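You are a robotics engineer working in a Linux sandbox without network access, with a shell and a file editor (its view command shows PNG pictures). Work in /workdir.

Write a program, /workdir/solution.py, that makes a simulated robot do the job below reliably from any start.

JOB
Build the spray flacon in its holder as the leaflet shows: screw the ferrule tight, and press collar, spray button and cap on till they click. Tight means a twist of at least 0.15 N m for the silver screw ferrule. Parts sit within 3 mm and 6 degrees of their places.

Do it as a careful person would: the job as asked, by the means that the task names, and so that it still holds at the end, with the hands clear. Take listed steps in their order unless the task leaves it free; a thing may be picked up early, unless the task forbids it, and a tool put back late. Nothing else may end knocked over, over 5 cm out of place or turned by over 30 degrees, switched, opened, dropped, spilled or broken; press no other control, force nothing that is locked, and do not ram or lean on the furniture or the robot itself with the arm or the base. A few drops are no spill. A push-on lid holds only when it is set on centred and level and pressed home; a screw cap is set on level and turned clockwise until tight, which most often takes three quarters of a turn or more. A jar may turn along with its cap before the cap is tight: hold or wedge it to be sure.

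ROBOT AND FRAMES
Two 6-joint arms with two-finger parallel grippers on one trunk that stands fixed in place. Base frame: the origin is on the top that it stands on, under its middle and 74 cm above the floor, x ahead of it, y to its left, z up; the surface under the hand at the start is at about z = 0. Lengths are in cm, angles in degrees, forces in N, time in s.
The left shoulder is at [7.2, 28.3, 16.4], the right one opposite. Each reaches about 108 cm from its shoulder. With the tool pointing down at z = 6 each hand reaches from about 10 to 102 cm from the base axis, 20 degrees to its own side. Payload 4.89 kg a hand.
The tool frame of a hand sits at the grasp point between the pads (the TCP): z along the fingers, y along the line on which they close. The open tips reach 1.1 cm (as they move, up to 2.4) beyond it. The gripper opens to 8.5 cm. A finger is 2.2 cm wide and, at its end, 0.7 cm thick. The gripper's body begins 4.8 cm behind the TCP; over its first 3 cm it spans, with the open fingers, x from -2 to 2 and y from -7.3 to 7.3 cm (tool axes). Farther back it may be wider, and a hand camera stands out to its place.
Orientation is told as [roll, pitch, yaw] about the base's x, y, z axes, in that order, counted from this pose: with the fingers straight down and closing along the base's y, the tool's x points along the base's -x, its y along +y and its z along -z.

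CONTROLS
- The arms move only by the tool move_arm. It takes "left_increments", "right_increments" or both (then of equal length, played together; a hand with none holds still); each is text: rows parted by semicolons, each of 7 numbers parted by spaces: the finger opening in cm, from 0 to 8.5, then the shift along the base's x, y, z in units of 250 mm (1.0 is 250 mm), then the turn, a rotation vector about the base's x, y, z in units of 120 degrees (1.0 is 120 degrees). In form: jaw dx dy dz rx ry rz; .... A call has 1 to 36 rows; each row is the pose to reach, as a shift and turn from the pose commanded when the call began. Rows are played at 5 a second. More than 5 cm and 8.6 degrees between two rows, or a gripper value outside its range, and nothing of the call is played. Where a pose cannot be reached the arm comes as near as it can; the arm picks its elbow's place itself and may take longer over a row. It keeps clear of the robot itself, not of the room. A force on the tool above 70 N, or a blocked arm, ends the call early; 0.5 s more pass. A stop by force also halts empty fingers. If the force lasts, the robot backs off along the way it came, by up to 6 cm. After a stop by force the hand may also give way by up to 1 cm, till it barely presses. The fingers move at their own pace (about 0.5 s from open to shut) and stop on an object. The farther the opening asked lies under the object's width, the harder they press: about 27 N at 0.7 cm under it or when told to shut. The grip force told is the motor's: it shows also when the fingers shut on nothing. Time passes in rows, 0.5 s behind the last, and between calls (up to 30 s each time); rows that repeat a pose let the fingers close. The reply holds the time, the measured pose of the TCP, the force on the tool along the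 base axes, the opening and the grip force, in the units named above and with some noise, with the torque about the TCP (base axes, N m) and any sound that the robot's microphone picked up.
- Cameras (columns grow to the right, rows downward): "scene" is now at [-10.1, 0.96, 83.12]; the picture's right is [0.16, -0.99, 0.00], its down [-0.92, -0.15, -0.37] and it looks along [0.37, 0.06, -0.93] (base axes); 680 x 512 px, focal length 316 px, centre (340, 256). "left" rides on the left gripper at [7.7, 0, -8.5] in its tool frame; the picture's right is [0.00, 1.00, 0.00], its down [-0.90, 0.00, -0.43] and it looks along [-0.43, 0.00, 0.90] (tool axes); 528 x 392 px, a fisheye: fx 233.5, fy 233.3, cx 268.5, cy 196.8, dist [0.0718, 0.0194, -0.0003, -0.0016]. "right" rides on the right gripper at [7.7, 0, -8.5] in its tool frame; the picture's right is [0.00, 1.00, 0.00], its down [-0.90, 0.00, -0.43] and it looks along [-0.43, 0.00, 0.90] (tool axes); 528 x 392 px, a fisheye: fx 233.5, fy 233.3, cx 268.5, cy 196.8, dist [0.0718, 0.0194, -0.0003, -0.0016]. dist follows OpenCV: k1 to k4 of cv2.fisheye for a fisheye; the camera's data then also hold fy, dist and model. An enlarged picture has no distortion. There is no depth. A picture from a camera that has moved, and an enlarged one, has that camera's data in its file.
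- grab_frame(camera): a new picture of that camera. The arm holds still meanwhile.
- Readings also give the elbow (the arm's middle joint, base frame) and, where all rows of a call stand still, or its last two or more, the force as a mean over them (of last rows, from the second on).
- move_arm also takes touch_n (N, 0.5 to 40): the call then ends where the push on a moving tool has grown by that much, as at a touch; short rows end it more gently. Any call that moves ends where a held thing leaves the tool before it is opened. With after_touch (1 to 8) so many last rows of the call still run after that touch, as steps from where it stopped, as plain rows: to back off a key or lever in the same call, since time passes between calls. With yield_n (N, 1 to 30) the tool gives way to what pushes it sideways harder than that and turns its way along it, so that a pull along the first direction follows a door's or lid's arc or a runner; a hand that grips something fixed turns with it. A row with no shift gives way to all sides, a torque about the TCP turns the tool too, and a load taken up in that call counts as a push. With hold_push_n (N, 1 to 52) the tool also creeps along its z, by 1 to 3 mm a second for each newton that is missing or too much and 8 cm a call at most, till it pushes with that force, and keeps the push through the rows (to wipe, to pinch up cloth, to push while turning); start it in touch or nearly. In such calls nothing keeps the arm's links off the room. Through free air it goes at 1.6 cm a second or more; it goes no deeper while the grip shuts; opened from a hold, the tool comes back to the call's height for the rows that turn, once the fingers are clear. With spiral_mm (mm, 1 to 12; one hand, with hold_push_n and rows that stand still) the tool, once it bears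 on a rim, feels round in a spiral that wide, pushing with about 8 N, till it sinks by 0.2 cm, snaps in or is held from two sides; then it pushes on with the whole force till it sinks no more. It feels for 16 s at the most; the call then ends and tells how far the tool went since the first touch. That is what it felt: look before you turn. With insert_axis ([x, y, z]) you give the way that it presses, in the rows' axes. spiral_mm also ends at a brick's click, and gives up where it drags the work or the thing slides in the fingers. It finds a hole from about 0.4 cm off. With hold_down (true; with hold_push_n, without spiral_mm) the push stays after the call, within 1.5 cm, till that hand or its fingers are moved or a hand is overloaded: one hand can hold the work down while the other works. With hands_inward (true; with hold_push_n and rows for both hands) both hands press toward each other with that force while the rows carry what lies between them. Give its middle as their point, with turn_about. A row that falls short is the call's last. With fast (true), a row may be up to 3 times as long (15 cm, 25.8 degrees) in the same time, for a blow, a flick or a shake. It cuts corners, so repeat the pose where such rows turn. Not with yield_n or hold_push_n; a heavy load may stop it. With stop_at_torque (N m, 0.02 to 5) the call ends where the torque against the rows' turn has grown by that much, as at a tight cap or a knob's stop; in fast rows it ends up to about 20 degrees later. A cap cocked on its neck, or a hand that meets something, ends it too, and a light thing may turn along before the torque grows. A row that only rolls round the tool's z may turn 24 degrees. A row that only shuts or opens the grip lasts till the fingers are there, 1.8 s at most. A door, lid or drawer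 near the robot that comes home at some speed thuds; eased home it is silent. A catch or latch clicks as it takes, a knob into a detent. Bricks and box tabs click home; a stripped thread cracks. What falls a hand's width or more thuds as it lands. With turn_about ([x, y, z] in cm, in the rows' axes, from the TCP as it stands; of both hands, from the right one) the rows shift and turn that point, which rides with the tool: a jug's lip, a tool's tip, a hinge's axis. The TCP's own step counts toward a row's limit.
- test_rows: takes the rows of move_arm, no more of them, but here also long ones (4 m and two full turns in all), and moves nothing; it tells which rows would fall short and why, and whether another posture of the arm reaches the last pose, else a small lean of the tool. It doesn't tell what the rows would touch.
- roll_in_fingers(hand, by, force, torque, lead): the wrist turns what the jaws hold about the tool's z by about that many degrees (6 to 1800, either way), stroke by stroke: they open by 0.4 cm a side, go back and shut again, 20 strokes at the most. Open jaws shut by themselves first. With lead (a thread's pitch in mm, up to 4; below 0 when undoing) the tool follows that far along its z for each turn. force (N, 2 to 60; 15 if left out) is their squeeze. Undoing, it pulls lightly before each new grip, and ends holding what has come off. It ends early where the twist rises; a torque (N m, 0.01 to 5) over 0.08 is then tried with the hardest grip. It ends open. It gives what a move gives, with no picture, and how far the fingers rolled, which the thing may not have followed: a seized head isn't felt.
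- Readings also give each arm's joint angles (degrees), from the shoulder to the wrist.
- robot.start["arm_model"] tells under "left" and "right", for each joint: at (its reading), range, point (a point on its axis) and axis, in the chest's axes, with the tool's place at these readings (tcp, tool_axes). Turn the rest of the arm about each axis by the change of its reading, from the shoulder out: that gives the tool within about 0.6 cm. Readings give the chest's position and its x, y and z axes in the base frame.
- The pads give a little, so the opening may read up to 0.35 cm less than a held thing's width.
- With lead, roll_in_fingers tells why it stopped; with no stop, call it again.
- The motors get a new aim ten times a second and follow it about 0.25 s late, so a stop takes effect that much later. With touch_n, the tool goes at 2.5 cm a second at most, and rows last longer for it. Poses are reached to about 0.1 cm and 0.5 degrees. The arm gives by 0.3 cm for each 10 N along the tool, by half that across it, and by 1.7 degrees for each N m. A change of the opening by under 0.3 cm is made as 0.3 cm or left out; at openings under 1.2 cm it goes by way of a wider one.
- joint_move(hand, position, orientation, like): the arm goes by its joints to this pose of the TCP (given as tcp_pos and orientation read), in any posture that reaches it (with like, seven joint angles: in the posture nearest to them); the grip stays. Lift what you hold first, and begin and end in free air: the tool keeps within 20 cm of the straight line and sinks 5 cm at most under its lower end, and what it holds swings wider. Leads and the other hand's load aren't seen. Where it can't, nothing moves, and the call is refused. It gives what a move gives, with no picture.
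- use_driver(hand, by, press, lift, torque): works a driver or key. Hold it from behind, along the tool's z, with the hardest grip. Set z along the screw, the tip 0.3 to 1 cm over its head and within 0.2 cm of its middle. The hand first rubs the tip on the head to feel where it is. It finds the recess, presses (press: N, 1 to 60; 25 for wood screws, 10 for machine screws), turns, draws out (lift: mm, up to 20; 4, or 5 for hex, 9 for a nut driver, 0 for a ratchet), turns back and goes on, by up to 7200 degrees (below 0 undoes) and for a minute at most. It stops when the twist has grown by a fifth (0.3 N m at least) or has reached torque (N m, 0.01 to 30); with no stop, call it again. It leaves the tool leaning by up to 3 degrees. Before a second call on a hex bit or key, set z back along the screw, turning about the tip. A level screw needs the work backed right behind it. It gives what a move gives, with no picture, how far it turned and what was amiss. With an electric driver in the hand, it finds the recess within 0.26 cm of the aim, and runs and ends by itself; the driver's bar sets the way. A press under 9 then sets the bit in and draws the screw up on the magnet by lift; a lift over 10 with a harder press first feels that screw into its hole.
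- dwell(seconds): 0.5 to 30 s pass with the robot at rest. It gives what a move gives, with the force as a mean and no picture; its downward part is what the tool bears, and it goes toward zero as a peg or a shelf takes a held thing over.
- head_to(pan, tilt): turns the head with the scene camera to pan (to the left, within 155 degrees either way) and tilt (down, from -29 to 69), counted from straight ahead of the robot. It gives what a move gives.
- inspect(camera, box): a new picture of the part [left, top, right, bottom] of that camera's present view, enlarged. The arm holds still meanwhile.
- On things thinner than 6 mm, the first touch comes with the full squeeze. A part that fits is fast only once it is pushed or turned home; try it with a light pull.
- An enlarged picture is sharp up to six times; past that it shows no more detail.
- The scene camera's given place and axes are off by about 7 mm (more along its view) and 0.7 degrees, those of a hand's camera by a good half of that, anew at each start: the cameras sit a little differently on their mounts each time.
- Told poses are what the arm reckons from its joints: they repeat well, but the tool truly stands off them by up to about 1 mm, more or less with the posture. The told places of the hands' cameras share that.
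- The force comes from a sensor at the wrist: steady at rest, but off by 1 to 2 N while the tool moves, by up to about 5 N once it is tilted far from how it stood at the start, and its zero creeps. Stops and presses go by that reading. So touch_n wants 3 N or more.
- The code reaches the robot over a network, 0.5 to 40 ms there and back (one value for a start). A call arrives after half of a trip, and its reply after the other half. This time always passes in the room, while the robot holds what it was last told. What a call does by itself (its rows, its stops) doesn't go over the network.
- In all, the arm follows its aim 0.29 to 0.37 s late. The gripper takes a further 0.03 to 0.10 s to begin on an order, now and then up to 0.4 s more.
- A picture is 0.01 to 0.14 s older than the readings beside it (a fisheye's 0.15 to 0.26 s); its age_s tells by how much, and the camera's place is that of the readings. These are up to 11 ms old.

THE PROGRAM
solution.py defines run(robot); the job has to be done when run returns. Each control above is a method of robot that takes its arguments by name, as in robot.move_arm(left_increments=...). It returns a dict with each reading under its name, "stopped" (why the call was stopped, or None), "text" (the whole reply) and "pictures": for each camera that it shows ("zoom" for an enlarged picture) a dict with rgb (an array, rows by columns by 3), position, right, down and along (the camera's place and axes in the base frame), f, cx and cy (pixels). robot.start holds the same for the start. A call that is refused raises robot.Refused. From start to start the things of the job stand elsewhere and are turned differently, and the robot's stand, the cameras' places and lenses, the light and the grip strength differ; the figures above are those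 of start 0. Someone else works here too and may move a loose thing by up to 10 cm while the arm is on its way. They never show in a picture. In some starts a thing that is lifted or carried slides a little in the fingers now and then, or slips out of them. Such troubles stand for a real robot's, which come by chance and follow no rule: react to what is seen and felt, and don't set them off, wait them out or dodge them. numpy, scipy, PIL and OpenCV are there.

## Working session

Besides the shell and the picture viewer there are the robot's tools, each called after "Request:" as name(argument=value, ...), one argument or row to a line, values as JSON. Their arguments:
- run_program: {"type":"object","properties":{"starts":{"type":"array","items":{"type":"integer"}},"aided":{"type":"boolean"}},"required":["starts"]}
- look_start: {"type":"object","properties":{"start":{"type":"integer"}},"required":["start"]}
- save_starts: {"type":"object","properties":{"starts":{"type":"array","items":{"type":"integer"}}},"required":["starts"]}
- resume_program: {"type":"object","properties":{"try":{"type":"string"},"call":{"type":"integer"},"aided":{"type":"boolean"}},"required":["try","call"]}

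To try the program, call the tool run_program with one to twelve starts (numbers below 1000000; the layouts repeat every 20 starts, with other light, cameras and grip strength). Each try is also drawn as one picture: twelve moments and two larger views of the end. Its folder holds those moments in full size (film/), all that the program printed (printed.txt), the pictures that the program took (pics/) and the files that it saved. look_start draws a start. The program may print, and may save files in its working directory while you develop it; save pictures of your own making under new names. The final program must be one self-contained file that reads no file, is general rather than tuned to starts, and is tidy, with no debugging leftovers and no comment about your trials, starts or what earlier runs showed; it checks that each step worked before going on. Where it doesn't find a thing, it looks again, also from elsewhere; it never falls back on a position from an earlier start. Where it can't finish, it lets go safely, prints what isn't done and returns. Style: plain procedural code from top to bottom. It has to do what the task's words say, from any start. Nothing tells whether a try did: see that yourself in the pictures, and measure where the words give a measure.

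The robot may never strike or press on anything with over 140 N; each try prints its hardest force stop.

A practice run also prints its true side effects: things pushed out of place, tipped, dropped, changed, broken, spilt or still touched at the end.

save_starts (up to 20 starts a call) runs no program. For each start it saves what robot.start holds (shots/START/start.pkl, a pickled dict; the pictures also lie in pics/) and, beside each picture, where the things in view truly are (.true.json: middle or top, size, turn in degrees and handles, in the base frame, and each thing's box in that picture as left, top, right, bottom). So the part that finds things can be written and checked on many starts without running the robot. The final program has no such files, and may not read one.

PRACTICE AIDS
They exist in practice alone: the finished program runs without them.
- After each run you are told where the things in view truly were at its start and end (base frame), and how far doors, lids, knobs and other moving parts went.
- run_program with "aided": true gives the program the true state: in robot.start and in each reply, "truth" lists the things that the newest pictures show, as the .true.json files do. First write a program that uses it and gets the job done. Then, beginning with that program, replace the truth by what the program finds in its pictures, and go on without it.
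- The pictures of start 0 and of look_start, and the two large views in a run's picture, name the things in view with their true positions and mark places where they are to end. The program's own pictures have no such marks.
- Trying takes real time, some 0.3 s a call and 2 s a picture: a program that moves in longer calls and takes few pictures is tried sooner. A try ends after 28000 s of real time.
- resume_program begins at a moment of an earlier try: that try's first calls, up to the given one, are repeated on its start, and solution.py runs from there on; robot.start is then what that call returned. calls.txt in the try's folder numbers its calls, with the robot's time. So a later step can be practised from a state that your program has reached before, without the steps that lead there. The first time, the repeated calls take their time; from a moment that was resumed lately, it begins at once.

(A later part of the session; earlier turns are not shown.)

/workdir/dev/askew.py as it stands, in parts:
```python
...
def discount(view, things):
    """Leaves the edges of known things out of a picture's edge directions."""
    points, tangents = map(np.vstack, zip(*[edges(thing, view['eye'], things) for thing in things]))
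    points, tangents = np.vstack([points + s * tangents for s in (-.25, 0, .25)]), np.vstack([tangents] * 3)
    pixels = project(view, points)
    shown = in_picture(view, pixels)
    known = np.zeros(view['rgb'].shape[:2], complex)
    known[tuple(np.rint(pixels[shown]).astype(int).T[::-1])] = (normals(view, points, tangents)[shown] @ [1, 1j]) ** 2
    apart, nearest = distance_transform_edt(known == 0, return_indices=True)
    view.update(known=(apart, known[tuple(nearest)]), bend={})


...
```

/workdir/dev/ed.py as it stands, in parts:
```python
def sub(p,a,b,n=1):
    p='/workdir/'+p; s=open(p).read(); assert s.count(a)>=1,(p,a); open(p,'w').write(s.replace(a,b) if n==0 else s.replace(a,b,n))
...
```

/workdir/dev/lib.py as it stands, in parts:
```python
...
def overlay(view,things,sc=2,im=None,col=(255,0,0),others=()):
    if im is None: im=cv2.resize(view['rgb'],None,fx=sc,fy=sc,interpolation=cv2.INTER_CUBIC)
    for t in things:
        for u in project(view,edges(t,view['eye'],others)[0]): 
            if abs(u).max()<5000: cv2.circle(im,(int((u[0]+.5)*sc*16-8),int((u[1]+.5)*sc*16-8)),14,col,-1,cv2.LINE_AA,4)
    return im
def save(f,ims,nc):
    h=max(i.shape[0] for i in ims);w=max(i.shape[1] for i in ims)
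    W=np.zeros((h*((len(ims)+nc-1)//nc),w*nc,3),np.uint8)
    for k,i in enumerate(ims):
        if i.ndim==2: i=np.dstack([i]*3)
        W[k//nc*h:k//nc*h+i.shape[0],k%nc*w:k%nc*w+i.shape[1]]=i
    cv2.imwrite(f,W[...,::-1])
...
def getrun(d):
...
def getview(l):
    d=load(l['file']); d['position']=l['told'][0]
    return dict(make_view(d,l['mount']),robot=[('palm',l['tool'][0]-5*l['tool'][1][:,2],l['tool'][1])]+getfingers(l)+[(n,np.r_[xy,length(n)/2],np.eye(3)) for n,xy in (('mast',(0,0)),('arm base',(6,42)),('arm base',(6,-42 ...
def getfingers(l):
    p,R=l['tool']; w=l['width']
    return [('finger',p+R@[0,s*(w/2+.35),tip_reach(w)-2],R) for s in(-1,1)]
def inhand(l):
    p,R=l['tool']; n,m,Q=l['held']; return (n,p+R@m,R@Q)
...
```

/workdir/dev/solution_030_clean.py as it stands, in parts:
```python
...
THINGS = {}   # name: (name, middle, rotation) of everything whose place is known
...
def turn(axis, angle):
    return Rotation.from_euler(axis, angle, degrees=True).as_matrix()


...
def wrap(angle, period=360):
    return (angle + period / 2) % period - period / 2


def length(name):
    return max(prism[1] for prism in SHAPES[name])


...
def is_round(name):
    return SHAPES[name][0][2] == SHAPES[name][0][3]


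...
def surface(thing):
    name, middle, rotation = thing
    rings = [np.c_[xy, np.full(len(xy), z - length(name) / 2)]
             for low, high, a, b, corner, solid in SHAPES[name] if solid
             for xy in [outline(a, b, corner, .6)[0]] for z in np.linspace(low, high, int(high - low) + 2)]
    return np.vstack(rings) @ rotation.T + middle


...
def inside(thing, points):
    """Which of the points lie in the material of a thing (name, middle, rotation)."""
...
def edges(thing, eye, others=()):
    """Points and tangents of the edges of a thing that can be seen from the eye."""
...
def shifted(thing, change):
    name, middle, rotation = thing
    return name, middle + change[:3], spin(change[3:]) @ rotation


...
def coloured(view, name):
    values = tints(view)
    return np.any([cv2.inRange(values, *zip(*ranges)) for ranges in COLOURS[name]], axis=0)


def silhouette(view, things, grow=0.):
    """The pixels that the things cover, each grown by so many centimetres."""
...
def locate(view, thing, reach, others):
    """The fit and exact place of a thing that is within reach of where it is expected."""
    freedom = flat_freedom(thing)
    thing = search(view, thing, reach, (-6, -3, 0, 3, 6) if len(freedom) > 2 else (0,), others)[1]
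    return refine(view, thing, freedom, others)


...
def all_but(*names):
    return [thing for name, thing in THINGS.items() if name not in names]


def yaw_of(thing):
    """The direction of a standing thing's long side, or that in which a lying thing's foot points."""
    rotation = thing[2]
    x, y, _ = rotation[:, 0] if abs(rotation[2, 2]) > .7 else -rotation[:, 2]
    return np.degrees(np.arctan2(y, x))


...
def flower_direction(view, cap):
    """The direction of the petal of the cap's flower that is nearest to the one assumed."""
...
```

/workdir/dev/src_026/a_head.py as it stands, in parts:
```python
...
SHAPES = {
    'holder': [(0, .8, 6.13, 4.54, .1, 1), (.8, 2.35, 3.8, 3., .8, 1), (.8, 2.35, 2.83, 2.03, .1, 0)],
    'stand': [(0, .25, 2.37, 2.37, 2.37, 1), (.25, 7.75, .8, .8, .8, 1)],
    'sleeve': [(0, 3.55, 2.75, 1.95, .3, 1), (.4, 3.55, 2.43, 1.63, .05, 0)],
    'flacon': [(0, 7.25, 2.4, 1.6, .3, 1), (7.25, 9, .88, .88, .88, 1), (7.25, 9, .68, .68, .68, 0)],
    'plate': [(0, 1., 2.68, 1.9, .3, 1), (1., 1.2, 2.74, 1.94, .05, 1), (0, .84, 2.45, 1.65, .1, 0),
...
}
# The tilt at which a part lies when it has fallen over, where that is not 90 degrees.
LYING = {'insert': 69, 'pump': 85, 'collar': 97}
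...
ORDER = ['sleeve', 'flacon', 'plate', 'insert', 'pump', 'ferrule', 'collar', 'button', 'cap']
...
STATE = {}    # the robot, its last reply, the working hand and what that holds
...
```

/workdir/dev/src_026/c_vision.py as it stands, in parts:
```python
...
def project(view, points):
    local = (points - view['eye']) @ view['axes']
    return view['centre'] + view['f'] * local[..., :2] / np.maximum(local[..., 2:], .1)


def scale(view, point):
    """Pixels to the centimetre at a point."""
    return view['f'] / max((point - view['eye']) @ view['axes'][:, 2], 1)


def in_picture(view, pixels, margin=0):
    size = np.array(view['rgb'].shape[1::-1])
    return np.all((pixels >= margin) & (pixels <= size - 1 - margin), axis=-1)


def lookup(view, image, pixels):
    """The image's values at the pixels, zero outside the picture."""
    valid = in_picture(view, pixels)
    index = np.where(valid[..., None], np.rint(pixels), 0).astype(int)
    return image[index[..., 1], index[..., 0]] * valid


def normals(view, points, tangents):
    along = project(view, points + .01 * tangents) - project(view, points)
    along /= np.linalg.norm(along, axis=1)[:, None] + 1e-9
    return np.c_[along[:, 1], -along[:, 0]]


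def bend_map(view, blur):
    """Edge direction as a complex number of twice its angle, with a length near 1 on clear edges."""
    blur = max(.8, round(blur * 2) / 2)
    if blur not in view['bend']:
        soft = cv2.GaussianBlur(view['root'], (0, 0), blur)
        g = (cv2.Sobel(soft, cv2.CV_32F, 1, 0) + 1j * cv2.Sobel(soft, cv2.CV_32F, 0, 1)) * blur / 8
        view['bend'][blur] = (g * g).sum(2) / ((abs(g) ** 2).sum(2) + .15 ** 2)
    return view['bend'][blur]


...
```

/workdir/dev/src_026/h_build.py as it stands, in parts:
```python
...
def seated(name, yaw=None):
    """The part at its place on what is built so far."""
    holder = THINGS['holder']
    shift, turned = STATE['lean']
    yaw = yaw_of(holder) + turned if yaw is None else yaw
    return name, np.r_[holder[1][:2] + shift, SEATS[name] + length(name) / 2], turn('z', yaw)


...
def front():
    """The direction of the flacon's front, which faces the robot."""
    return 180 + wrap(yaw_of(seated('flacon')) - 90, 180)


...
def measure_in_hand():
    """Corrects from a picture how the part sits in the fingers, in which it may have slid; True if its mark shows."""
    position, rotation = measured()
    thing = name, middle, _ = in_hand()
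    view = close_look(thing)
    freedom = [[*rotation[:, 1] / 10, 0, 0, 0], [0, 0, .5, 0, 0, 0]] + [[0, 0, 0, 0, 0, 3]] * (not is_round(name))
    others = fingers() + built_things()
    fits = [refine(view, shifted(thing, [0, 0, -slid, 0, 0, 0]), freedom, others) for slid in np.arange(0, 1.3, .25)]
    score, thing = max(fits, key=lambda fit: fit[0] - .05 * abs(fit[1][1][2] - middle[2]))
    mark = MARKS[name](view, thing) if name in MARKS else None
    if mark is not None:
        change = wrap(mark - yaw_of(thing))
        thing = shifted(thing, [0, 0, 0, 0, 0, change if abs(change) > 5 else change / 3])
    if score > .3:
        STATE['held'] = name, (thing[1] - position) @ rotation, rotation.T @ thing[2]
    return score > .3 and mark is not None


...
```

View /workdir/pics/m.png

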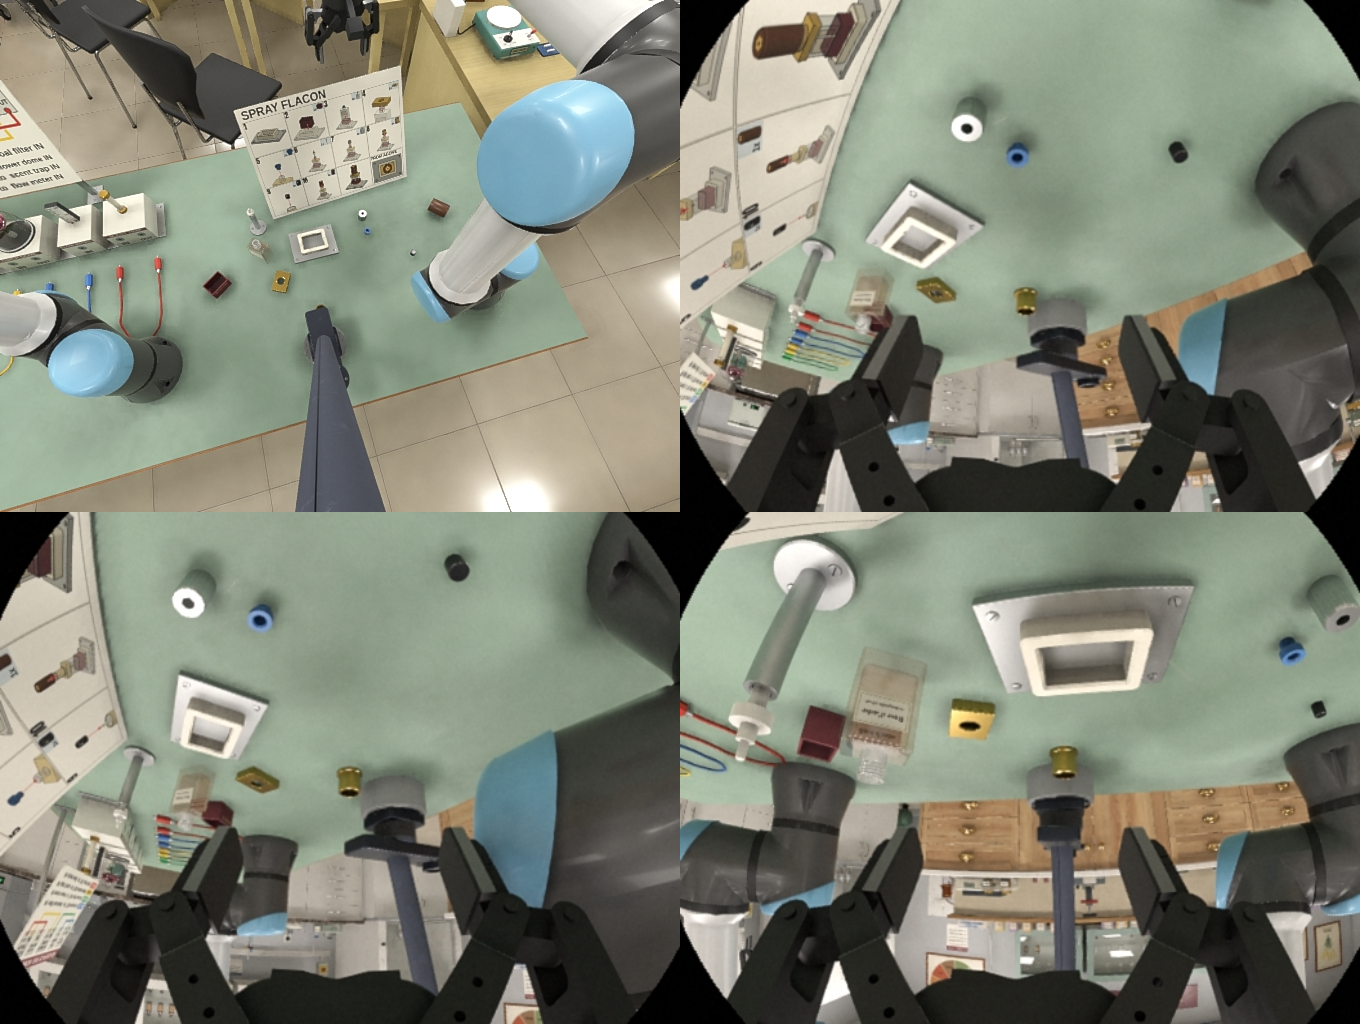

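```bash
cd /workdir && ls runs/030_start303/pics/*.png | tail -14; python - <<'E'
from PIL import Image
import glob
fs=sorted(glob.glob('runs/030_start303/pics/*_zoom.png'))[-8:]
ims=[Image.open(f).convert('RGB').resize((400,400)) for f in fs]
W=Image.new('RGB',(1600,800))
for i,im in enumerate(ims): W.paste(im,(400*(i%4),400*(i//4)))
W.save('pics/m2.png')
E
```

```text
runs/030_start303/pics/221_zoom.png
runs/030_start303/pics/225_zoom.png
runs/030_start303/pics/229_zoom.png
runs/030_start303/pics/233_zoom.png
runs/030_start303/pics/236_zoom.png
runs/030_start303/pics/238_zoom.png
runs/030_start303/pics/248_zoom.png
runs/030_start303/pics/257_zoom.png
runs/030_start303/pics/258_zoom.png
runs/030_start303/pics/259_zoom.png
runs/030_start303/pics/263_zoom.png
runs/030_start303/pics/267_zoom.png
runs/030_start303/pics/271_zoom.png
runs/030_start303/pics/274_zoom.png
```

View /workdir/pics/m2.png

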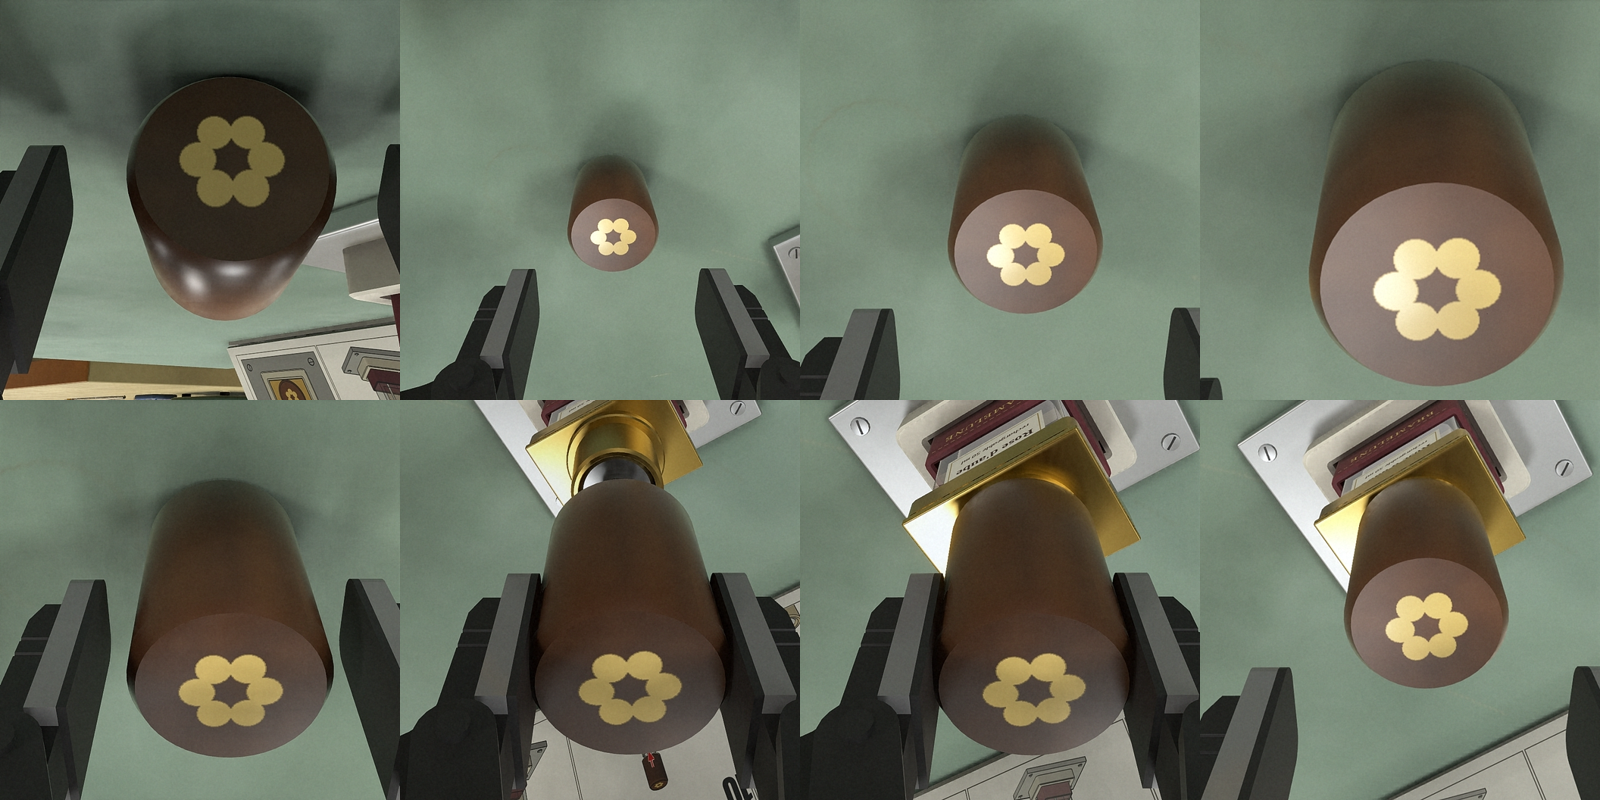

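```bash
cd /workdir && cat dev/t39.py; cat dev/hooks.py; cat dev/truth.py
```

```text
exec(open('/workdir/dev/lib.py').read())
for d in sorted(glob.glob('/workdir/runs/027*')):
    run=d.split('/')[-1]; L=getrun(run); out=[]
    idx=[i for i,l in enumerate(L) if l['built'][-1:]==['collar']]
    if not idx or L[idx[-1]]['who']!='check_seat': continue
    first=max(i for i in idx if L[i]['who']=='find_mark')
    for l in L[first:idx[-1]+1]:
        v=getview(l); tr=[t for t in l['truth'] if 'button' in t['name']]
        t=inhand(l) if l['held'] else l['things'].get('button')
        if l['who']=='check_seat': t=('button',np.r_[t[1][:2],12.88],t[2])
        f=locate(v,t,.2,getfingers(l))[1]
        a=nozzle_direction(v,f); to=v['eye']-f[1]
        out.append('%s true %s bel %.0f est %s view %.0f'%(l['who'][:4],tr and round(wrap(tr[0]['yaw']-90)),yaw_of(t),a and round(wrap(a)),wrap(np.degrees(np.arctan2(to[1],to[0]))-yaw_of(t))))
    print(run[1:3]+run[-3:],' | '.join(out))


# ================= DEV HOOKS =================
import pickle, time, sys, traceback
np.set_printoptions(suppress=True, linewidth=250, precision=2)
LOG = []
def _t(): return '%6.1f' % STATE['reply'].get('t', 0)
def _say(*a): print(_t(), *a)
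def _fmt(x):
    if isinstance(x, tuple) and len(x) == 3 and isinstance(x[0], str) and isinstance(x[2], np.ndarray) and x[2].ndim == 2:
        return '%s@%s y%.1f t%.1f' % (x[0], np.round(x[1], 2), yaw_of(x), np.degrees(np.arccos(np.clip(x[2][2, 2], -1, 1))))
    if isinstance(x, list) and len(x) > 3: return '[..]'
    if isinstance(x, (tuple, list)): return '(' + ', '.join(map(_fmt, x)) + ')'
    if isinstance(x, (float, np.floating)): return '%.2f' % x
    if isinstance(x, dict): return 'view'
    return str(x)
def _trace(name, args=False):
    f = globals()[name]
    def g(*a, **k):
        r = f(*a, **k)
        _say(name, _fmt(a) if args else '', '->', _fmt(r))
        return r
    globals()[name] = g
_move = move
def move(path=(), **k):
    n0 = STATE.get('calls', 0)
    r = _move(path, **k); R = STATE['reply']; h = STATE['hand']
    extra = [l[:200] for l in R['text'].split('\n') if not l.startswith(('t:', 'left_', 'right_', 'chest', 'head ', 'left joints', 'right joints', 'truth', 'stops so far'))]
    extra = [l.replace('the force on the tool changed by as much as was asked', 'TOUCH').replace("the commanded pose now lies on the row's line, as far along as the tool got", '') for l in extra]
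    _say('   mv', h[0], np.array(path[-1]) if len(path) else '', {a: b for a, b in k.items() if a not in ('hold', 'step', 'swing')}, '' if r else 'STOP', R[h + '_tcp_pos'], R[h + '_orientation'], 'F', R[h + '_wrist_force'], 'T', R[h + '_torque'][2], 'w', R[h + '_grip_width'], R[h + '_grip_force'], extra or '')
    return r
_look = look
def look(point, half):
    v = _look(point, half)
    LOG.append(dict(who=sys._getframe(2 if sys._getframe(1).f_code.co_name == 'close_look' else 1).f_code.co_name, told=v['told'], f=v['f'], centre=v['centre'], mount=arm()['mount'], hand=STATE['hand'], tool=measured(), width=float(reading('grip_width')),
                    things=dict(THINGS), held=STATE['held'], built=list(STATE['built']), lean=STATE['lean'], t=STATE['reply']['t'], truth=STATE.get('truth')))
    near = sorted(STATE.get('truth') or [], key=lambda t: np.linalg.norm(np.subtract(t['centre'], point)[:2]))[:1] if LOG[-1]['who'] == 'approach' else []
    _say('look #%d' % (len(LOG) - 1), LOG[-1]['who'], *[(t['name'], t['centre'], t['tilt']) for t in near])
    return v
_refine = refine
def refine(view, thing, *a, **k):
    r = _refine(view, thing, *a, **k); who = sys._getframe(1).f_code.co_name
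    who = sys._getframe(2).f_code.co_name if who == 'locate' else who
    if who not in ('detect', 'fit_mount', 'likeliest_rest', 'settled', 'sight', '<listcomp>', 'measure_in_hand', 'between_fingers_'): _say('   refine', who, '%.2f' % r[0], _fmt(r[1]), 'd', r[1][1] - thing[1])
    return r
_reachable = reachable
def reachable(path):
    r = _reachable(path)
    if not r: _say('   unreachable', STATE['hand'], path[-1])
    return r
for _n in TRACE: _trace(_n, True)
_mih = measure_in_hand
def measure_in_hand():
    a = in_hand(); r = _mih(); b = in_hand(); _say('   in hand', _fmt(b), 'd', b[1] - a[1], 'dyaw %.1f' % wrap(yaw_of(b) - yaw_of(a)), 'above %.2f' % above_seat(), [(t['centre'], t['tilt'], t['yaw']) for t in STATE.get('truth') or [] if a[0] in t['name']]); return r
_calibrate = calibrate
def calibrate():
    _calibrate(); _say('calibrated', STATE['hand'], np.round(arm()['mount'], 3), _fmt(arm()['holder']))
_run = run
def run(robot):
    inspect = robot.inspect
    class Spy:
        start = robot.start; Refused = robot.Refused
        def __getattr__(self, n):
            f = getattr(robot, n)
            def g(**k):
                r = f(**k)
                if n == 'inspect': STATE['truth'] = r.get('truth')
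                return r
            return g
    t0 = time.time(); c0 = time.process_time()
    out = sys.stdout; sys.stdout = open('trace.txt', 'w')
    try: _run(Spy())
    except Exception: traceback.print_exc(file=sys.stdout); print('Stopped: CRASH', traceback.format_exc()[-300:].replace('\n', ' '))
    finally:
        sys.stdout.close(); sys.stdout = out
        pickle.dump(dict(log=LOG, clutter=STATE['clutter']), open('log.pkl', 'wb'))
        print(''.join(l for l in open('trace.txt') if l.startswith(('Stopped', 'Not m', 'The fl'))).strip(), STATE.get('drops', ''), [l.split()[1] for l in open('trace.txt') if 'has slipped' in l], 'real %d cpu %d' % (time.time() - t0, time.process_time() - c0))
import json,glob,numpy as np
SH={'leather sleeve':'sleeve','square flacon':'flacon','gold shoulder plate':'plate','blue neck insert':'insert','dip tube pump':'pump','silver screw ferrule':'ferrule','gold collar':'collar','black spray button':'button','walnut cap':'cap','flacon leaflet':'leaflet'}
def truth(s):
    T={}
    for f in sorted(glob.glob(f'/workdir/shots/{s%20}/pics/*.true.json')):
        for t in json.load(open(f))['things']:
            T[SH.get(t['name'],t['name'])]=t
    return T
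if __name__=='__main__':
    for s in range(20):
        T=truth(s)
        print(s,' '.join('%s(%.0f,%.0f%s)'%(k[:4],*T[k]['centre'][:2],(',%d'%T[k]['yaw'] if k in('cap','leaflet') else '')) if k in T else k[:4]+'?' for k in SH.values()))
```

```bash
cd /workdir && cat > dev/t50.py <<'E'
exec(open('/workdir/dev/lib.py').read())
for d in sorted(glob.glob('/workdir/runs/02[78]*')):
    run=d.split('/')[-1]; L=getrun(run); out=[]
    idx=[i for i,l in enumerate(L) if l['built'][-1:]==['button']]
    if not idx or L[idx[-1]]['who']!='check_seat': continue
    first=max(i for i in idx if L[i]['who']=='find_mark')
    for l in L[first:idx[-1]+1]:
        v=getview(l); tr=[t for t in l['truth'] if 'walnut' in t['name']]
        t=inhand(l) if l['held'] else l['things'].get('cap')
        if l['who']=='check_seat': t=('cap',np.r_[t[1][:2],11.8],t[2])
        f=locate(v,t,.2,getfingers(l))[1]
        a=flower_direction(v,f)
        y=tr[0]['yaw']-90
        out.append('%s bel %.1f est %s'%(l['who'][:4],wrap(yaw_of(t)-y,60),a and round(wrap(a-y,60),1)))
    fl=[t['yaw'] for t in l['truth'] if 'square' in t['name']]
    print(run[1:3]+run[-3:],' | '.join(out),'final %.1f'%wrap(y,60),'flacon',fl and round(wrap(fl[0]-90,180),1),'front %.1f'%wrap(yaw_of(l['things']['holder'])+l['lean'][1]-90,180))
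E
python dev/t50.py
```

```text
27102 find bel 13.0 est 0.2 | betw bel 0.2 est 0.4 | meas bel 1.5 est 0.5 | meas bel 1.1 est 0.5 | chec bel 1.0 est 0.7 final 0.0 flacon -1.0 front 1.4
27103 find bel -9.0 est 0.5 | betw bel 0.5 est 0.5 | meas bel -0.3 est -0.2 | meas bel -0.3 est -0.4 | chec bel -0.3 est -0.2 final -1.0 flacon 0.0 front -1.3
27104 find bel -29.0 est 0.4 | betw bel 0.3 est 0.3 | meas bel -0.2 est -0.3 | meas bel -0.2 est -0.2 | chec bel -0.2 est -0.2 final 2.0 flacon 0.0 front 1.8
27109 find bel -29.2 est 0.1 | betw bel 0.3 est 0.3 | meas bel 0.9 est 0.7 | meas bel 0.3 est 0.2 | chec bel 0.2 est 0.3 final 2.0 flacon 0.0 front 2.2
27117 find bel -18.5 est 0.6 | betw bel 0.5 est 0.7 | meas bel -0.2 est 0.4 | meas bel 0.0 est 0.5 | chec bel 0.2 est -0.0 final -1.0 flacon -1.0 front -1.1
27119 find bel -16.9 est -0.6 | betw bel -0.7 est -0.4 | meas bel -0.1 est -0.3 | meas bel 0.2 est 0.2 | chec bel 0.2 est 0.2 final 0.0 flacon -1.0 front 0.2
28120 find bel 27.9 est -0.3 | betw bel -0.4 est -0.7 | meas bel 0.1 est 0.5 | meas bel 0.2 est 0.5 | chec bel 0.3 est -0.3 final -1.0 flacon 0.0 front -0.9
28125 find bel 21.0 est 0.3 | betw bel 0.1 est 0.2 | meas bel 0.2 est 0.8 | meas bel -0.1 est 0.3 | chec bel -0.0 est 0.3 final -2.0 flacon -1.0 front -2.2
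28126 find bel 29.9 est 0.1 | betw bel 0.1 est 0.2 | meas bel -0.1 est -0.3 | meas bel -0.1 est -0.1 | chec bel -0.1 est -0.4 final 1.0 flacon 0.0 front 0.9
28127 find bel -28.9 est -0.2 | betw bel -0.2 est -0.1 | meas bel 0.6 est 0.2 | meas bel 0.5 est 0.1 | chec bel 0.3 est 0.5 final -3.0 flacon -1.0 front -2.4
28128 find bel -18.8 est 0.3 | betw bel 0.2 est 0.5 | meas bel 0.1 est -0.9 | meas bel 0.3 est -0.3 | chec bel 0.1 est -0.4 final 1.0 flacon -2.0 front 1.2
28130 find bel -27.5 est 0.2 | betw bel 0.2 est 0.1 | meas bel 0.2 est 0.3 | meas bel 0.2 est -0.2 | chec bel 0.1 est -0.4 final -2.0 flacon 0.0 front -1.8
28131 find bel -21.1 est -0.4 | betw bel -0.5 est -0.5 | meas bel -0.0 est -0.0 | meas bel 0.1 est -0.1 | chec bel -0.0 est -0.2 final 0.0 flacon -1.0 front -0.1
28132 find bel 18.7 est -0.3 | betw bel -0.3 est -0.5 | meas bel 0.1 est 0.5 | meas bel -0.2 est -0.2 | chec bel -0.2 est -0.6 final -2.0 flacon 0.0 front -2.0
28133 find bel 30.0 est -0.0 | betw bel -0.0 est -0.0 | meas bel -0.0 est 0.3 | meas bel 0.1 est 0.3 | chec bel 0.1 est 0.2 final 0.0 flacon -1.0 front -0.0
28134 find bel 22.8 est 0.1 | betw bel -0.1 est 0.4 | meas bel -1.0 est -0.0 | meas bel -1.1 est -0.1 | chec bel -0.8 est 0.1 final 1.0 flacon -1.0 front 0.1
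28135 find bel -29.1 est 0.0 | betw bel 0.1 est 0.2 | meas bel -0.2 est -0.3 | meas bel 0.2 est 0.1 | chec bel 0.2 est -0.1 final 0.0 flacon 0.0 front -0.0
```

```bash
cd /workdir && sed -i "s#runs/027\*#runs/02[78]*#" dev/t39.py && python dev/t39.py
```

```text
27102 find true -112 bel 0 est -112 view -92 | betw true -112 bel -112 est -112 view 5 | meas true 177 bel -179 est 177 view 6 | meas true 179 bel -179 est 179 view 7 | chec true 179 bel -180 est 179 view 8
27103 find true 41 bel 0 est 41 view 33 | betw true 41 bel 41 est 40 view 6 | meas true 161 bel 179 est 161 view 6 | meas true 178 bel 179 est 179 view 23 | chec true 178 bel 179 est 176 view 23
27104 find true -49 bel 0 est -49 view -75 | betw true -49 bel -49 est -50 view 18 | meas true -179 bel -178 est -176 view 18 | meas true -179 bel -178 est -177 view 18 | chec true -179 bel -178 est 180 view 17
27109 find true 105 bel 0 est 103 view 133 | betw true 105 bel 103 est 105 view 14 | meas true -176 bel -178 est -174 view 15 | meas true -177 bel -178 est -175 view 14 | chec true -177 bel -177 est -177 view 13
27117 find true 177 bel 89 est 177 view 62 | betw true 177 bel 177 est 176 view 4 | meas true 179 bel 179 est 179 view 4 | meas true 179 bel 179 est 179 view 5 | chec true 179 bel 179 est 178 view 5
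27119 find true 179 bel 90 est 178 view 123 | betw true 179 bel 178 est 179 view 6 | meas true -178 bel -180 est -179 view 6 | meas true -178 bel -179 est -179 view 6 | chec true -178 bel -179 est -179 view 6
28120 find true -98 bel 0 est -98 view -90 | betw true -98 bel -98 est -98 view -8 | meas true 179 bel 179 est 179 view -7 | meas true 179 bel 179 est -180 view -7 | chec true 179 bel 179 est 180 view -6
28125 find true -47 bel 0 est -44 view -89 | betw true -47 bel -44 est -46 view -30 | meas true 174 bel 178 est 172 view -30 | meas true 179 bel 178 est 179 view -25 | chec true -180 bel 178 est -179 view -25
28126 find true 68 bel 0 est 67 view 93 | betw true 68 bel 67 est 67 view 11 | meas true -179 bel -179 est -179 view 11 | meas true -179 bel -179 est -179 view 10 | chec true -179 bel -179 est -180 view 11
28127 find true -176 bel 0 est -175 view 148 | betw true -176 bel -175 est -176 view -8 | meas true 177 bel 178 est 176 view -7 | meas true 177 bel 178 est 177 view -7 | chec true 177 bel 178 est 176 view -6
28128 find true 114 bel 0 est 112 view 163 | betw true 114 bel 112 est 113 view 22 | meas true -176 bel -179 est -177 view 23 | meas true 166 bel -179 est 166 view 5 | meas true -178 bel -179 est -179 view 20 | chec true -178 bel -179 est -179 view 20
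28130 find true 148 bel 0 est 147 view 148 | betw true 148 bel 147 est 147 view 1 | meas true 177 bel 178 est 177 view 1 | meas true 177 bel 178 est 177 view 2 | chec true 177 bel 177 est 176 view 2
28131 find true -179 bel 0 est 179 view -150 | betw true -179 bel 179 est -179 view 1 | meas true -179 bel 180 est -178 view 1 | meas true -179 bel 180 est -178 view 1 | chec true -179 bel -180 est -180 view -1
28132 find true 72 bel 0 est 71 view 105 | betw true 72 bel 71 est 74 view -27 | meas true 178 bel 178 est 176 view -27 | meas true 179 bel 178 est 178 view -27 | chec true 179 bel 178 est 179 view -27
28133 find true 60 bel 0 est 59 view 90 | betw true 60 bel 59 est 60 view 0 | meas true -179 bel 180 est -178 view 0 | meas true -180 bel -180 est -180 view -0 | chec true -180 bel -180 est 180 view -1
28134 find true 109 bel 0 est 111 view 88 | betw true 109 bel 111 est 110 view -8 | meas true 179 bel -180 est -180 view -8 | meas true 179 bel 180 est 180 view -7 | chec true 179 bel -180 est 180 view -8
28135 find true 62 bel 0 est 60 view 90 | betw true 62 bel 60 est 62 view -1 | meas true -178 bel -180 est -178 view -1 | meas true -179 bel -180 est -179 view -2 | chec true -179 bel -180 est -179 view -3
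```

```bash
cd /workdir && python - <<'E'
exec(open('dev/ed.py').read())
sub('src/h_build.py',"""        change = wrap(mark - yaw_of(thing))
        thing = shifted(thing, [0, 0, 0, 0, 0, change if abs(change) > 5 else change / 3])
""","""        thing = shifted(thing, [0, 0, 0, 0, 0, mark - yaw_of(thing)])
""")
sub('src/h_build.py',"wrap(yaw_of(seated('flacon')) - 90, 180)","wrap(yaw_of(THINGS['holder']) - 90, 180)")
E
cat dev/t43.py dev/t41.py dev/drop3.py nearbuild.sh dropbuild.sh; ls runs | grep 029; nproc
```

```text
exec(open('/workdir/dev/lib.py').read()); exec(open('/workdir/dev/askew.py').read())
CASES=[('028_start121','flacon',[18,19,22]),('028_start121','flacon',[41,42,44]),('029_start206','flacon',[-3,-2,-1]),('029_start216','flacon',[-3,-2,-1]),('029_start204','flacon',[-3,-2,-1]),('026_start80','sleeve',[14,15,18]),('022_start54','plate',[24,25,26]),('029_start207','flacon',[-3,-2,-1])]
def setup(run,name,idx):
    L=getrun(run); l=L[idx[0]]; THINGS.clear(); THINGS.update(l['things']); THINGS.pop(name,None)
    STATE.update(built=l['built'],lean=l['lean'],upset=True)
    return [getview(L[i]) for i in idx],[t for i in idx for t in L[i]['truth'] if name in t['name'] and 'leaf' not in t['name']][0]
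def tilt(t): return np.degrees(np.arccos(np.clip(t[2][2,2],-1,1)))
def fmt(t): return '%s tilt %.0f yaw %.0f'%(t[1].round(1),tilt(t),np.degrees(np.arctan2(t[2][1,0],t[2][0,0])))
def job(c):
    run,name,idx=c
    views,tr=setup(run,name,idx)
    p=THINGS['holder'][1] if name!='plate' and '204' not in run and '207' not in run else np.array(tr['centre'])+[1,1,0]
    fits,rough,msg=likeliest_pose(views,name,p,9,truths=[(name,np.array(tr['centre']),turn('z',tr['yaw'])@turn(a,s*tr['tilt'])) for a in 'xy' for s in (-1,1)],**KW)
    out='%s %s %s %s\n'%(run,name,(tr['centre'],tr['tilt'],tr['yaw']),msg)
    for f in fits: out+='   ev %.2f edge %.2f rough %.2f rank %d %s fill %.2f\n'%(*f[:4],fmt(f[4]),f[5])
    out+='   near truth ranks: %s'%[i for i,(s,t) in enumerate(rough) if np.linalg.norm(t[1]-tr['centre'])<1.2 and abs(tilt(t)-tr['tilt'])<12][:5]
    ims=[]
    for v in views:
        im=overlay(v,[fits[0][4]],2,others=all_but(name)); c=project(v,np.array(tr['centre']))*2; k=133/7/scale(v,np.array(tr['centre']))/2
        ims.append(cv2.warpAffine(im,np.float32([[k,0,133-c[0]*k],[0,k,133-c[1]*k]]),(266,266)))
    return out,(ims*3)[:3]
KW=eval('dict(%s)'%(sys.argv[1] if len(sys.argv)>1 else ''))
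from multiprocessing import Pool
R=Pool(2).map(job,[CASES[int(i)] for i in sys.argv[2]] if len(sys.argv)>2 else CASES,1)
for o,_ in R: print(o)
save('/workdir/pics/show.png',sum([r[1] for r in R],[]),6)
exec(open('/workdir/dev/lib.py').read())
NM={'sleeve':'sleeve','flacon':'square flacon','plate':'plate','insert':'insert','pump':'pump','ferrule':'ferrule','collar':'collar','button':'button','cap':'walnut'}
for d in sorted(glob.glob('/workdir/runs/0[12]*')):
    try: L=pickle.load(open(d+'/log.pkl','rb'))['log']
    except Exception: continue
    seen={}
    for i,l in enumerate(L):
        if l.get('who') not in('overviews','approach') or not l.get('truth') or 'holder' not in l['things'] or len(l['built'])>8 or l['held']: continue
        n=ORDER[len(l['built'])]
        for t in l['truth']:
            if NM[n] in t['name']:
                dd=np.linalg.norm(np.subtract(t['centre'],l['things']['holder'][1])[:2])
                ok=any(abs(t['tilt']-np.degrees(np.arccos(r[2][2,2])))<5 and abs(t['centre'][2]-r[1][2])<.4 for r in rests(n))
                if not ok and dd<12 and not(n=='pump' and t['tilt']<10): seen.setdefault((n,tuple(t['centre']),t['yaw'],t['tilt'],round(dd,1)),[]).append(i)
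    for k,v in seen.items(): print(d.split('/')[-1],k,v[:12])

# ================= DATA COLLECTION (dev) =================
_put_on0 = put_on
class Done(RuntimeError): pass
def collect(): return look(THINGS['holder'][1] + [0, 0, 2], 110)
def put_on(name):
    rng = np.random.default_rng(int(STATE['robot'].start['pictures']['left']['rgb'].sum()) % 100000 + SEED)
    which = rng.choice(WHICH)
    if name != which: return _put_on0(name)
    a, r = rng.uniform(0, 2 * np.pi), rng.uniform(*RANGE[name])
    goal = raised(placing_pose(name), stack_top() - SEATS[name] + 1.5) + [r * np.cos(a), r * np.sin(a), 0, rng.uniform(-25, 25), 0]
    travel(goal); _say('DROP', _fmt(in_hand())); STATE['drops'] = [name]
    move(jaw=STATE['width'] + 1.5, hold=4); move(jaw=0, hold=2); still_held()
    if not ONLY_LOOK: WHICH[:] = ['none']; return False
    point = np.r_[THINGS['holder'][1][:2], stack_top() + 13]
    for yaw in (-120, 0, 120):
        travel([*point, heading(STATE['hand'], point) + yaw, 0], 8.5); collect()
    raise Done('collected')
RANGE = {'sleeve': (.8, 6), 'flacon': (1.5, 6.5), 'plate': (.5, 5), 'pump': (1, 5), 'collar': (1, 4), 'ferrule': (1, 4), 'cap': (1, 4)}
#!/bin/bash
cd /workdir; ./build.sh; echo "WHICH='$1'.split(); SEED=${2:-0}; ONLY_LOOK=${3:-0}" >> solution.py; cat dev/drop3.py >> solution.py
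#!/bin/bash
cd /workdir; ./build.sh; echo "NDROP=${1:-3}; SEED=${2:-0}" >> solution.py; cat dev/drop2.py >> solution.py
029_start200
029_start201
029_start204
029_start206
029_start207
029_start208
029_start210
029_start211
029_start212
029_start214
029_start215
029_start216
2
```

```bash
cd /workdir && cp -r src dev/src_030 && cat > src/f_tilted.py <<'E'


# ---------------------------------------------------------------- fallen parts that rest askew on other things

def discount(view, things):
    """Leaves the edges of known things out of a picture's edge directions."""
    points, tangents = map(np.vstack, zip(*[edges(thing, view['eye'], things) for thing in things]))
    points, tangents = np.vstack([points + s * tangents for s in (-.25, 0, .25)]), np.vstack([tangents] * 3)
    pixels = project(view, points)
    shown = in_picture(view, pixels)
    known = np.zeros(view['rgb'].shape[:2], complex)
    known[tuple(np.rint(pixels[shown]).astype(int).T[::-1])] = (normals(view, points, tangents)[shown] @ [1, 1j]) ** 2
    apart, nearest = distance_transform_edt(known == 0, return_indices=True)
    view.update(known=(apart, known[tuple(nearest)]), bend={})


def presence(view, name):
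    """For each pixel whether a part may be seen there: a little for its colour, much against it for bare table."""
    own = coloured(view, name)
    for thing in all_but(name) + view['robot']:
        body = silhouette(view, [thing], .2)
        if own[body].mean() > .5 if body.any() else False:
            own &= ~body
    return .2 * own - (view['table'] & ~own)


def cell_values(volume, middles, points):
    """A volume's quarter-centimetre cells at the points round each of the middles."""
    strides = np.array(volume.strides) // volume.itemsize
    index = [np.rint(4 * p[:, :volume.ndim]).astype(int) @ strides for p in (middles, points)]
    return volume.take(np.add.outer(*index), mode='clip')


def rotations(name):
    """Rotations spread evenly over all that look different; tall parts are never on their heads."""
    return [turn('ZYZ', [137.5 * k, np.degrees(np.arccos(1 - k / 74.5)), roll - 137.5 * k])
            for k in range(112 if length(name) > 8 else 150) for roll in range(0, 1 if is_round(name) else 180, 18)]


def agreement(views, thing, changes, blur):
    """How well the pictures' edges agree with a thing after each of many small shifts and turns."""
    score = 0
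    for view in views:
        points, tangents = (rows[::2] for rows in edges(thing, view['eye']))
        direction = (normals(view, points, tangents) @ [1, -1j]) ** 2
        moved = points + changes[:, None, :3] + np.cross(np.radians(changes[:, None, 3:]), points - thing[1])
        field = bend_map(view, blur * scale(view, view['aim']))
        score += (lookup(view, field, project(view, moved)) * direction).real.mean(1) / len(views)
    return score


def polish(views, thing):
    """Fits a thing that is free to shift and turn in every way to several pictures, as (score, thing)."""
    steps = np.random.default_rng(0).normal(size=(7, 200, 6)) * [.3, .3, .3, 6, 6, 6]
    for changes, blur, size in zip(steps, (.3, .3, .2, .15, .1, .1, .07), (1, .7, .5, .35, .25, .15, .1)):
        best = np.argsort(-agreement(views, thing, size * changes, blur))[:6]
        thing = shifted(thing, size * changes[best].mean(0))
    return agreement(views, thing, np.zeros((1, 6)), blur)[0], thing


def likeliest_pose(views, name, point, reach):
    """Tries a part in every rotation, dropped onto what is known round a point; the best fit as (score, thing)."""
    corner = np.r_[point[:2] - 16, 0]
    cells = np.stack(np.mgrid[:32:.25, :32:.25, :24:.25], -1) + corner
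    near = [thing for thing in all_but(name) if np.linalg.norm(thing[1] - point) < 20]
    relief = (np.any([cells[..., 2] < 0] + [inside(thing, cells) for thing in near], axis=0) * cells[..., 2]).max(2)
    hull = np.mean([lookup(view, presence(view, name), project(view, cells)) for view in views], axis=0)
    places = cells[::2, ::2, 0].reshape(-1, 3)
    places = places[np.linalg.norm((places - point)[:, :2], axis=1) < reach]
    shape = 'labelled flacon' if name == 'flacon' else name
    skin = surface((name, np.zeros(3), np.eye(3)))
    core = .85 * skin[np.linspace(0, len(skin) - 1, 40).astype(int)]

    def filling(middles, rotation):
        return cell_values(hull, middles - corner, core @ rotation.T).mean(1)

    borne = []
    for rotation in rotations(name):
        points = skin @ rotation.T
        heights = cell_values(relief, places - corner, points) - points[:, 2]
        middles = np.c_[places[:, :2], np.maximum(np.quantile(heights, QUANT, axis=1), -points[:, 2].min())]
        borne.append((rotation, middles, filling(middles, rotation)))
    least = max(fill.max() for _, _, fill in borne) - .3
    rough = []
    for rotation, middles, fill in (option for option in borne if option[2].max() > least):
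        middles, fill = middles[fill > least], fill[fill > least]
        changes = np.pad(middles - middles.mean(0), ((0, 0), (0, 3)))
        scores = fill / 2 + agreement(views, (shape, middles.mean(0), rotation), changes, .3)
        rough.append((scores.max(), (shape, middles[scores.argmax()], rotation)))
    fits = rough
    for count in (50, 5):
        fits = [polish(views, thing) for _, thing in sorted(fits, key=lambda fit: -fit[0])[:count]]
        fits = [(score + filling(thing[1][None], thing[2])[0] / 2, thing) for score, thing in fits]
    score, thing = max(fits, key=lambda fit: fit[0])
    return score, (name, *thing[1:])
QUANT=1
E
python - <<'E'
exec(open('/workdir/dev/ed.py').read())
sub('/workdir/src/a_head.py',"""# The tilt at which""","""SHAPES['labelled flacon'] = SHAPES['flacon'] + [(3.68, 5.92, 1.8, 1.6, .05, 1)]
# The tilt at which""")
sub('/workdir/src/c_vision.py',"""        view['bend'][blur] = (g * g).sum(2) / ((abs(g) ** 2).sum(2) + .15 ** 2)
""","""        field = view['bend'][blur] = (g * g).sum(2) / ((abs(g) ** 2).sum(2) + .15 ** 2)
        if 'known' in view:
            apart, direction = view['known']
            field -= (apart < 2 * blur + 2) * direction * np.maximum((field * direction.conj()).real, 0)
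""")
E
cat > dev/t51.py <<'E'
exec(open('/workdir/dev/lib.py').read())
CASES=[('028_start121','flacon',[18,19,22]),('028_start121','flacon',[41,42,44]),('029_start206','flacon',[-3,-2,-1]),('029_start216','flacon',[-3,-2,-1]),('029_start204','flacon',[-3,-2,-1]),('026_start80','sleeve',[14,15,18]),('022_start54','plate',[24,25,26]),('029_start207','flacon',[-3,-2,-1])]
CASES+=[('029_start%d'%s,None,[-3,-2,-1]) for s in (200,201,208,210,211,212,214,215)]
CASES+=[('029_start%d'%s,n,[-3,-2,-1]) for s,n in ((200,'insert'),(201,'button'),(208,'ferrule'),(210,'collar'),(211,'pump'),(212,'cap'),(214,'plate'),(215,'button'))]
def setup(run,name,idx):
    L=getrun(run); l=L[idx[0]]; THINGS.clear(); THINGS.update(l['things']); name=name or ORDER[len(l['built'])]; THINGS.pop(name,None)
    STATE.update(built=l['built'],lean=l['lean'],upset=True)
    return name,[getview(L[i]) for i in idx],([t for i in idx for t in L[i]['truth'] if name in t['name'] and 'leaf' not in t['name']]+[dict(centre=[0,0,0],tilt=0,yaw=0)])[0]
def tilt(t): return np.degrees(np.arccos(np.clip(t[2][2,2],-1,1)))
def fmt(t): return '%s tilt %.0f yaw %.0f'%(t[1].round(1),tilt(t),np.degrees(np.arctan2(t[2][1,0],t[2][0,0])))
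def job(c):
    run,name,idx=c
    name,views,tr=setup(run,name,idx); t0=time.time()
    p=THINGS['holder'][1] if '022' not in run and '204' not in run and '207' not in run else np.array(tr['centre'])+[1,1,0]
    for v in views: discount(v,all_but(name)); v['aim']=p
    s,t=likeliest_pose(views,name,p,9)
    out='%s %-7s true %s (%.0f off holder) | %.2f %s err %.1f  %.0fs'%(run,name,(tr['centre'],tr['tilt'],tr['yaw']),np.linalg.norm((p-tr['centre'])[:2]),s,fmt(t),np.linalg.norm(t[1]-tr['centre']),time.time()-t0)
    print(out,flush=True)
    ims=[]
    for v in views:
        im=overlay(v,[t],2,others=all_but(name)); c=project(v,t[1])*2; k=133/7/scale(v,t[1])/2
        ims.append(cv2.warpAffine(im,np.float32([[k,0,133-c[0]*k],[0,k,133-c[1]*k]]),(266,266)))
    return (ims*3)[:3]
exec(sys.argv[1])
from multiprocessing import Pool
R=Pool(2).map(job,[CASES[i] for i in eval(sys.argv[2])],1)
save('/workdir/pics/show.png',sum(R,[]),6)
E
OMP_NUM_THREADS=1 OPENBLAS_NUM_THREADS=1 python dev/t51.py 'QUANT=1' 'range(8)'; OMP_NUM_THREADS=1 OPENBLAS_NUM_THREADS=1 python dev/t51.py 'QUANT=.9' 'range(8)'
```

```text
026_start80 sleeve  true ([32.7, 7.8, 4.2], 0, -112.0) (1 off holder) | 0.96 [32.7  7.7  4.3] tilt 1 yaw 68 err 0.2  14s
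022_start54 plate   true ([27.7, 3.2, 1.8], 28, -20.0) (1 off holder) | 0.87 [27.7  3.2  1.9] tilt 30 yaw 159 err 0.1  20s
026_start80 sleeve  true ([32.7, 7.8, 4.2], 0, -112.0) (1 off holder) | 0.95 [32.7  7.7  4.4] tilt 1 yaw 68 err 0.2  15s
022_start54 plate   true ([27.7, 3.2, 1.8], 28, -20.0) (1 off holder) | 0.87 [27.7  3.2  1.9] tilt 30 yaw 159 err 0.1  22sTraceback (most recent call last):
  File "<stdin>", line 2, in <module>
  File "<string>", line 3, in sub
FileNotFoundError: [Errno 2] No such file or directory: '/workdir//workdir/src/a_head.py'
multiprocessing.pool.RemoteTraceback: 
"""
Traceback (most recent call last):
  File "/workdir/dev/t51.py", line 16, in job
    s,t=likeliest_pose(views,name,p,9)
        ~~~~~~~~~~~~~~^^^^^^^^^^^^^^^^
  File "/workdir/src/f_tilted.py", line 88, in likeliest_pose
    scores = fill / 2 + agreement(views, (shape, middles.mean(0), rotation), changes, .3)
                        ~~~~~~~~~^^^^^^^^^^^^^^^^^^^^^^^^^^^^^^^^^^^^^^^^^^^^^^^^^^^^^^^^
  File "/workdir/src/f_tilted.py", line 44, in agreement
    points, tangents = (rows[::2] for rows in edges(thing, view['eye']))
                                              ~~~~~^^^^^^^^^^^^^^^^^^^^
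  File "/workdir/src/b_geom.py", line 93, in edges
    step = radius(name) / 9
           ~~~~~~^^^^^^
  File "/workdir/src/b_geom.py", line 22, in radius
    return max(np.hypot(a - c, b - c) + c for _, _, a, b, c, _ in SHAPES[name])
                                                                  ~~~~~~^^^^^^
KeyError: 'labelled flacon'
"""

The above exception was the direct cause of the following exception:

Traceback (most recent call last):
  File "/workdir/dev/t51.py", line 26, in <module>
    R=Pool(2).map(job,[CASES[i] for i in eval(sys.argv[2])],1)
KeyError: 'labelled flacon'
multiprocessing.pool.RemoteTraceback: 
"""
Traceback (most recent call last):
  File "/workdir/dev/t51.py", line 16, in job
    s,t=likeliest_pose(views,name,p,9)
        ~~~~~~~~~~~~~~^^^^^^^^^^^^^^^^
  File "/workdir/src/f_tilted.py", line 88, in likeliest_pose
    scores = fill / 2 + agreement(views, (shape, middles.mean(0), rotation), changes, .3)
                        ~~~~~~~~~^^^^^^^^^^^^^^^^^^^^^^^^^^^^^^^^^^^^^^^^^^^^^^^^^^^^^^^^
  File "/workdir/src/f_tilted.py", line 44, in agreement
    points, tangents = (rows[::2] for rows in edges(thing, view['eye']))
                                              ~~~~~^^^^^^^^^^^^^^^^^^^^
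  File "/workdir/src/b_geom.py", line 93, in edges
    step = radius(name) / 9
           ~~~~~~^^^^^^
  File "/workdir/src/b_geom.py", line 22, in radius
    return max(np.hypot(a - c, b - c) + c for _, _, a, b, c, _ in SHAPES[name])
                                                                  ~~~~~~^^^^^^
KeyError: 'labelled flacon'
"""

The above exception was the direct cause of the following exception:

Traceback (most recent call last):
  File "/workdir/dev/t51.py", line 26, in <module>
    R=Pool(2).map(job,[CASES[i] for i in eval(sys.argv[2])],1)
KeyError: 'labelled flacon'
```

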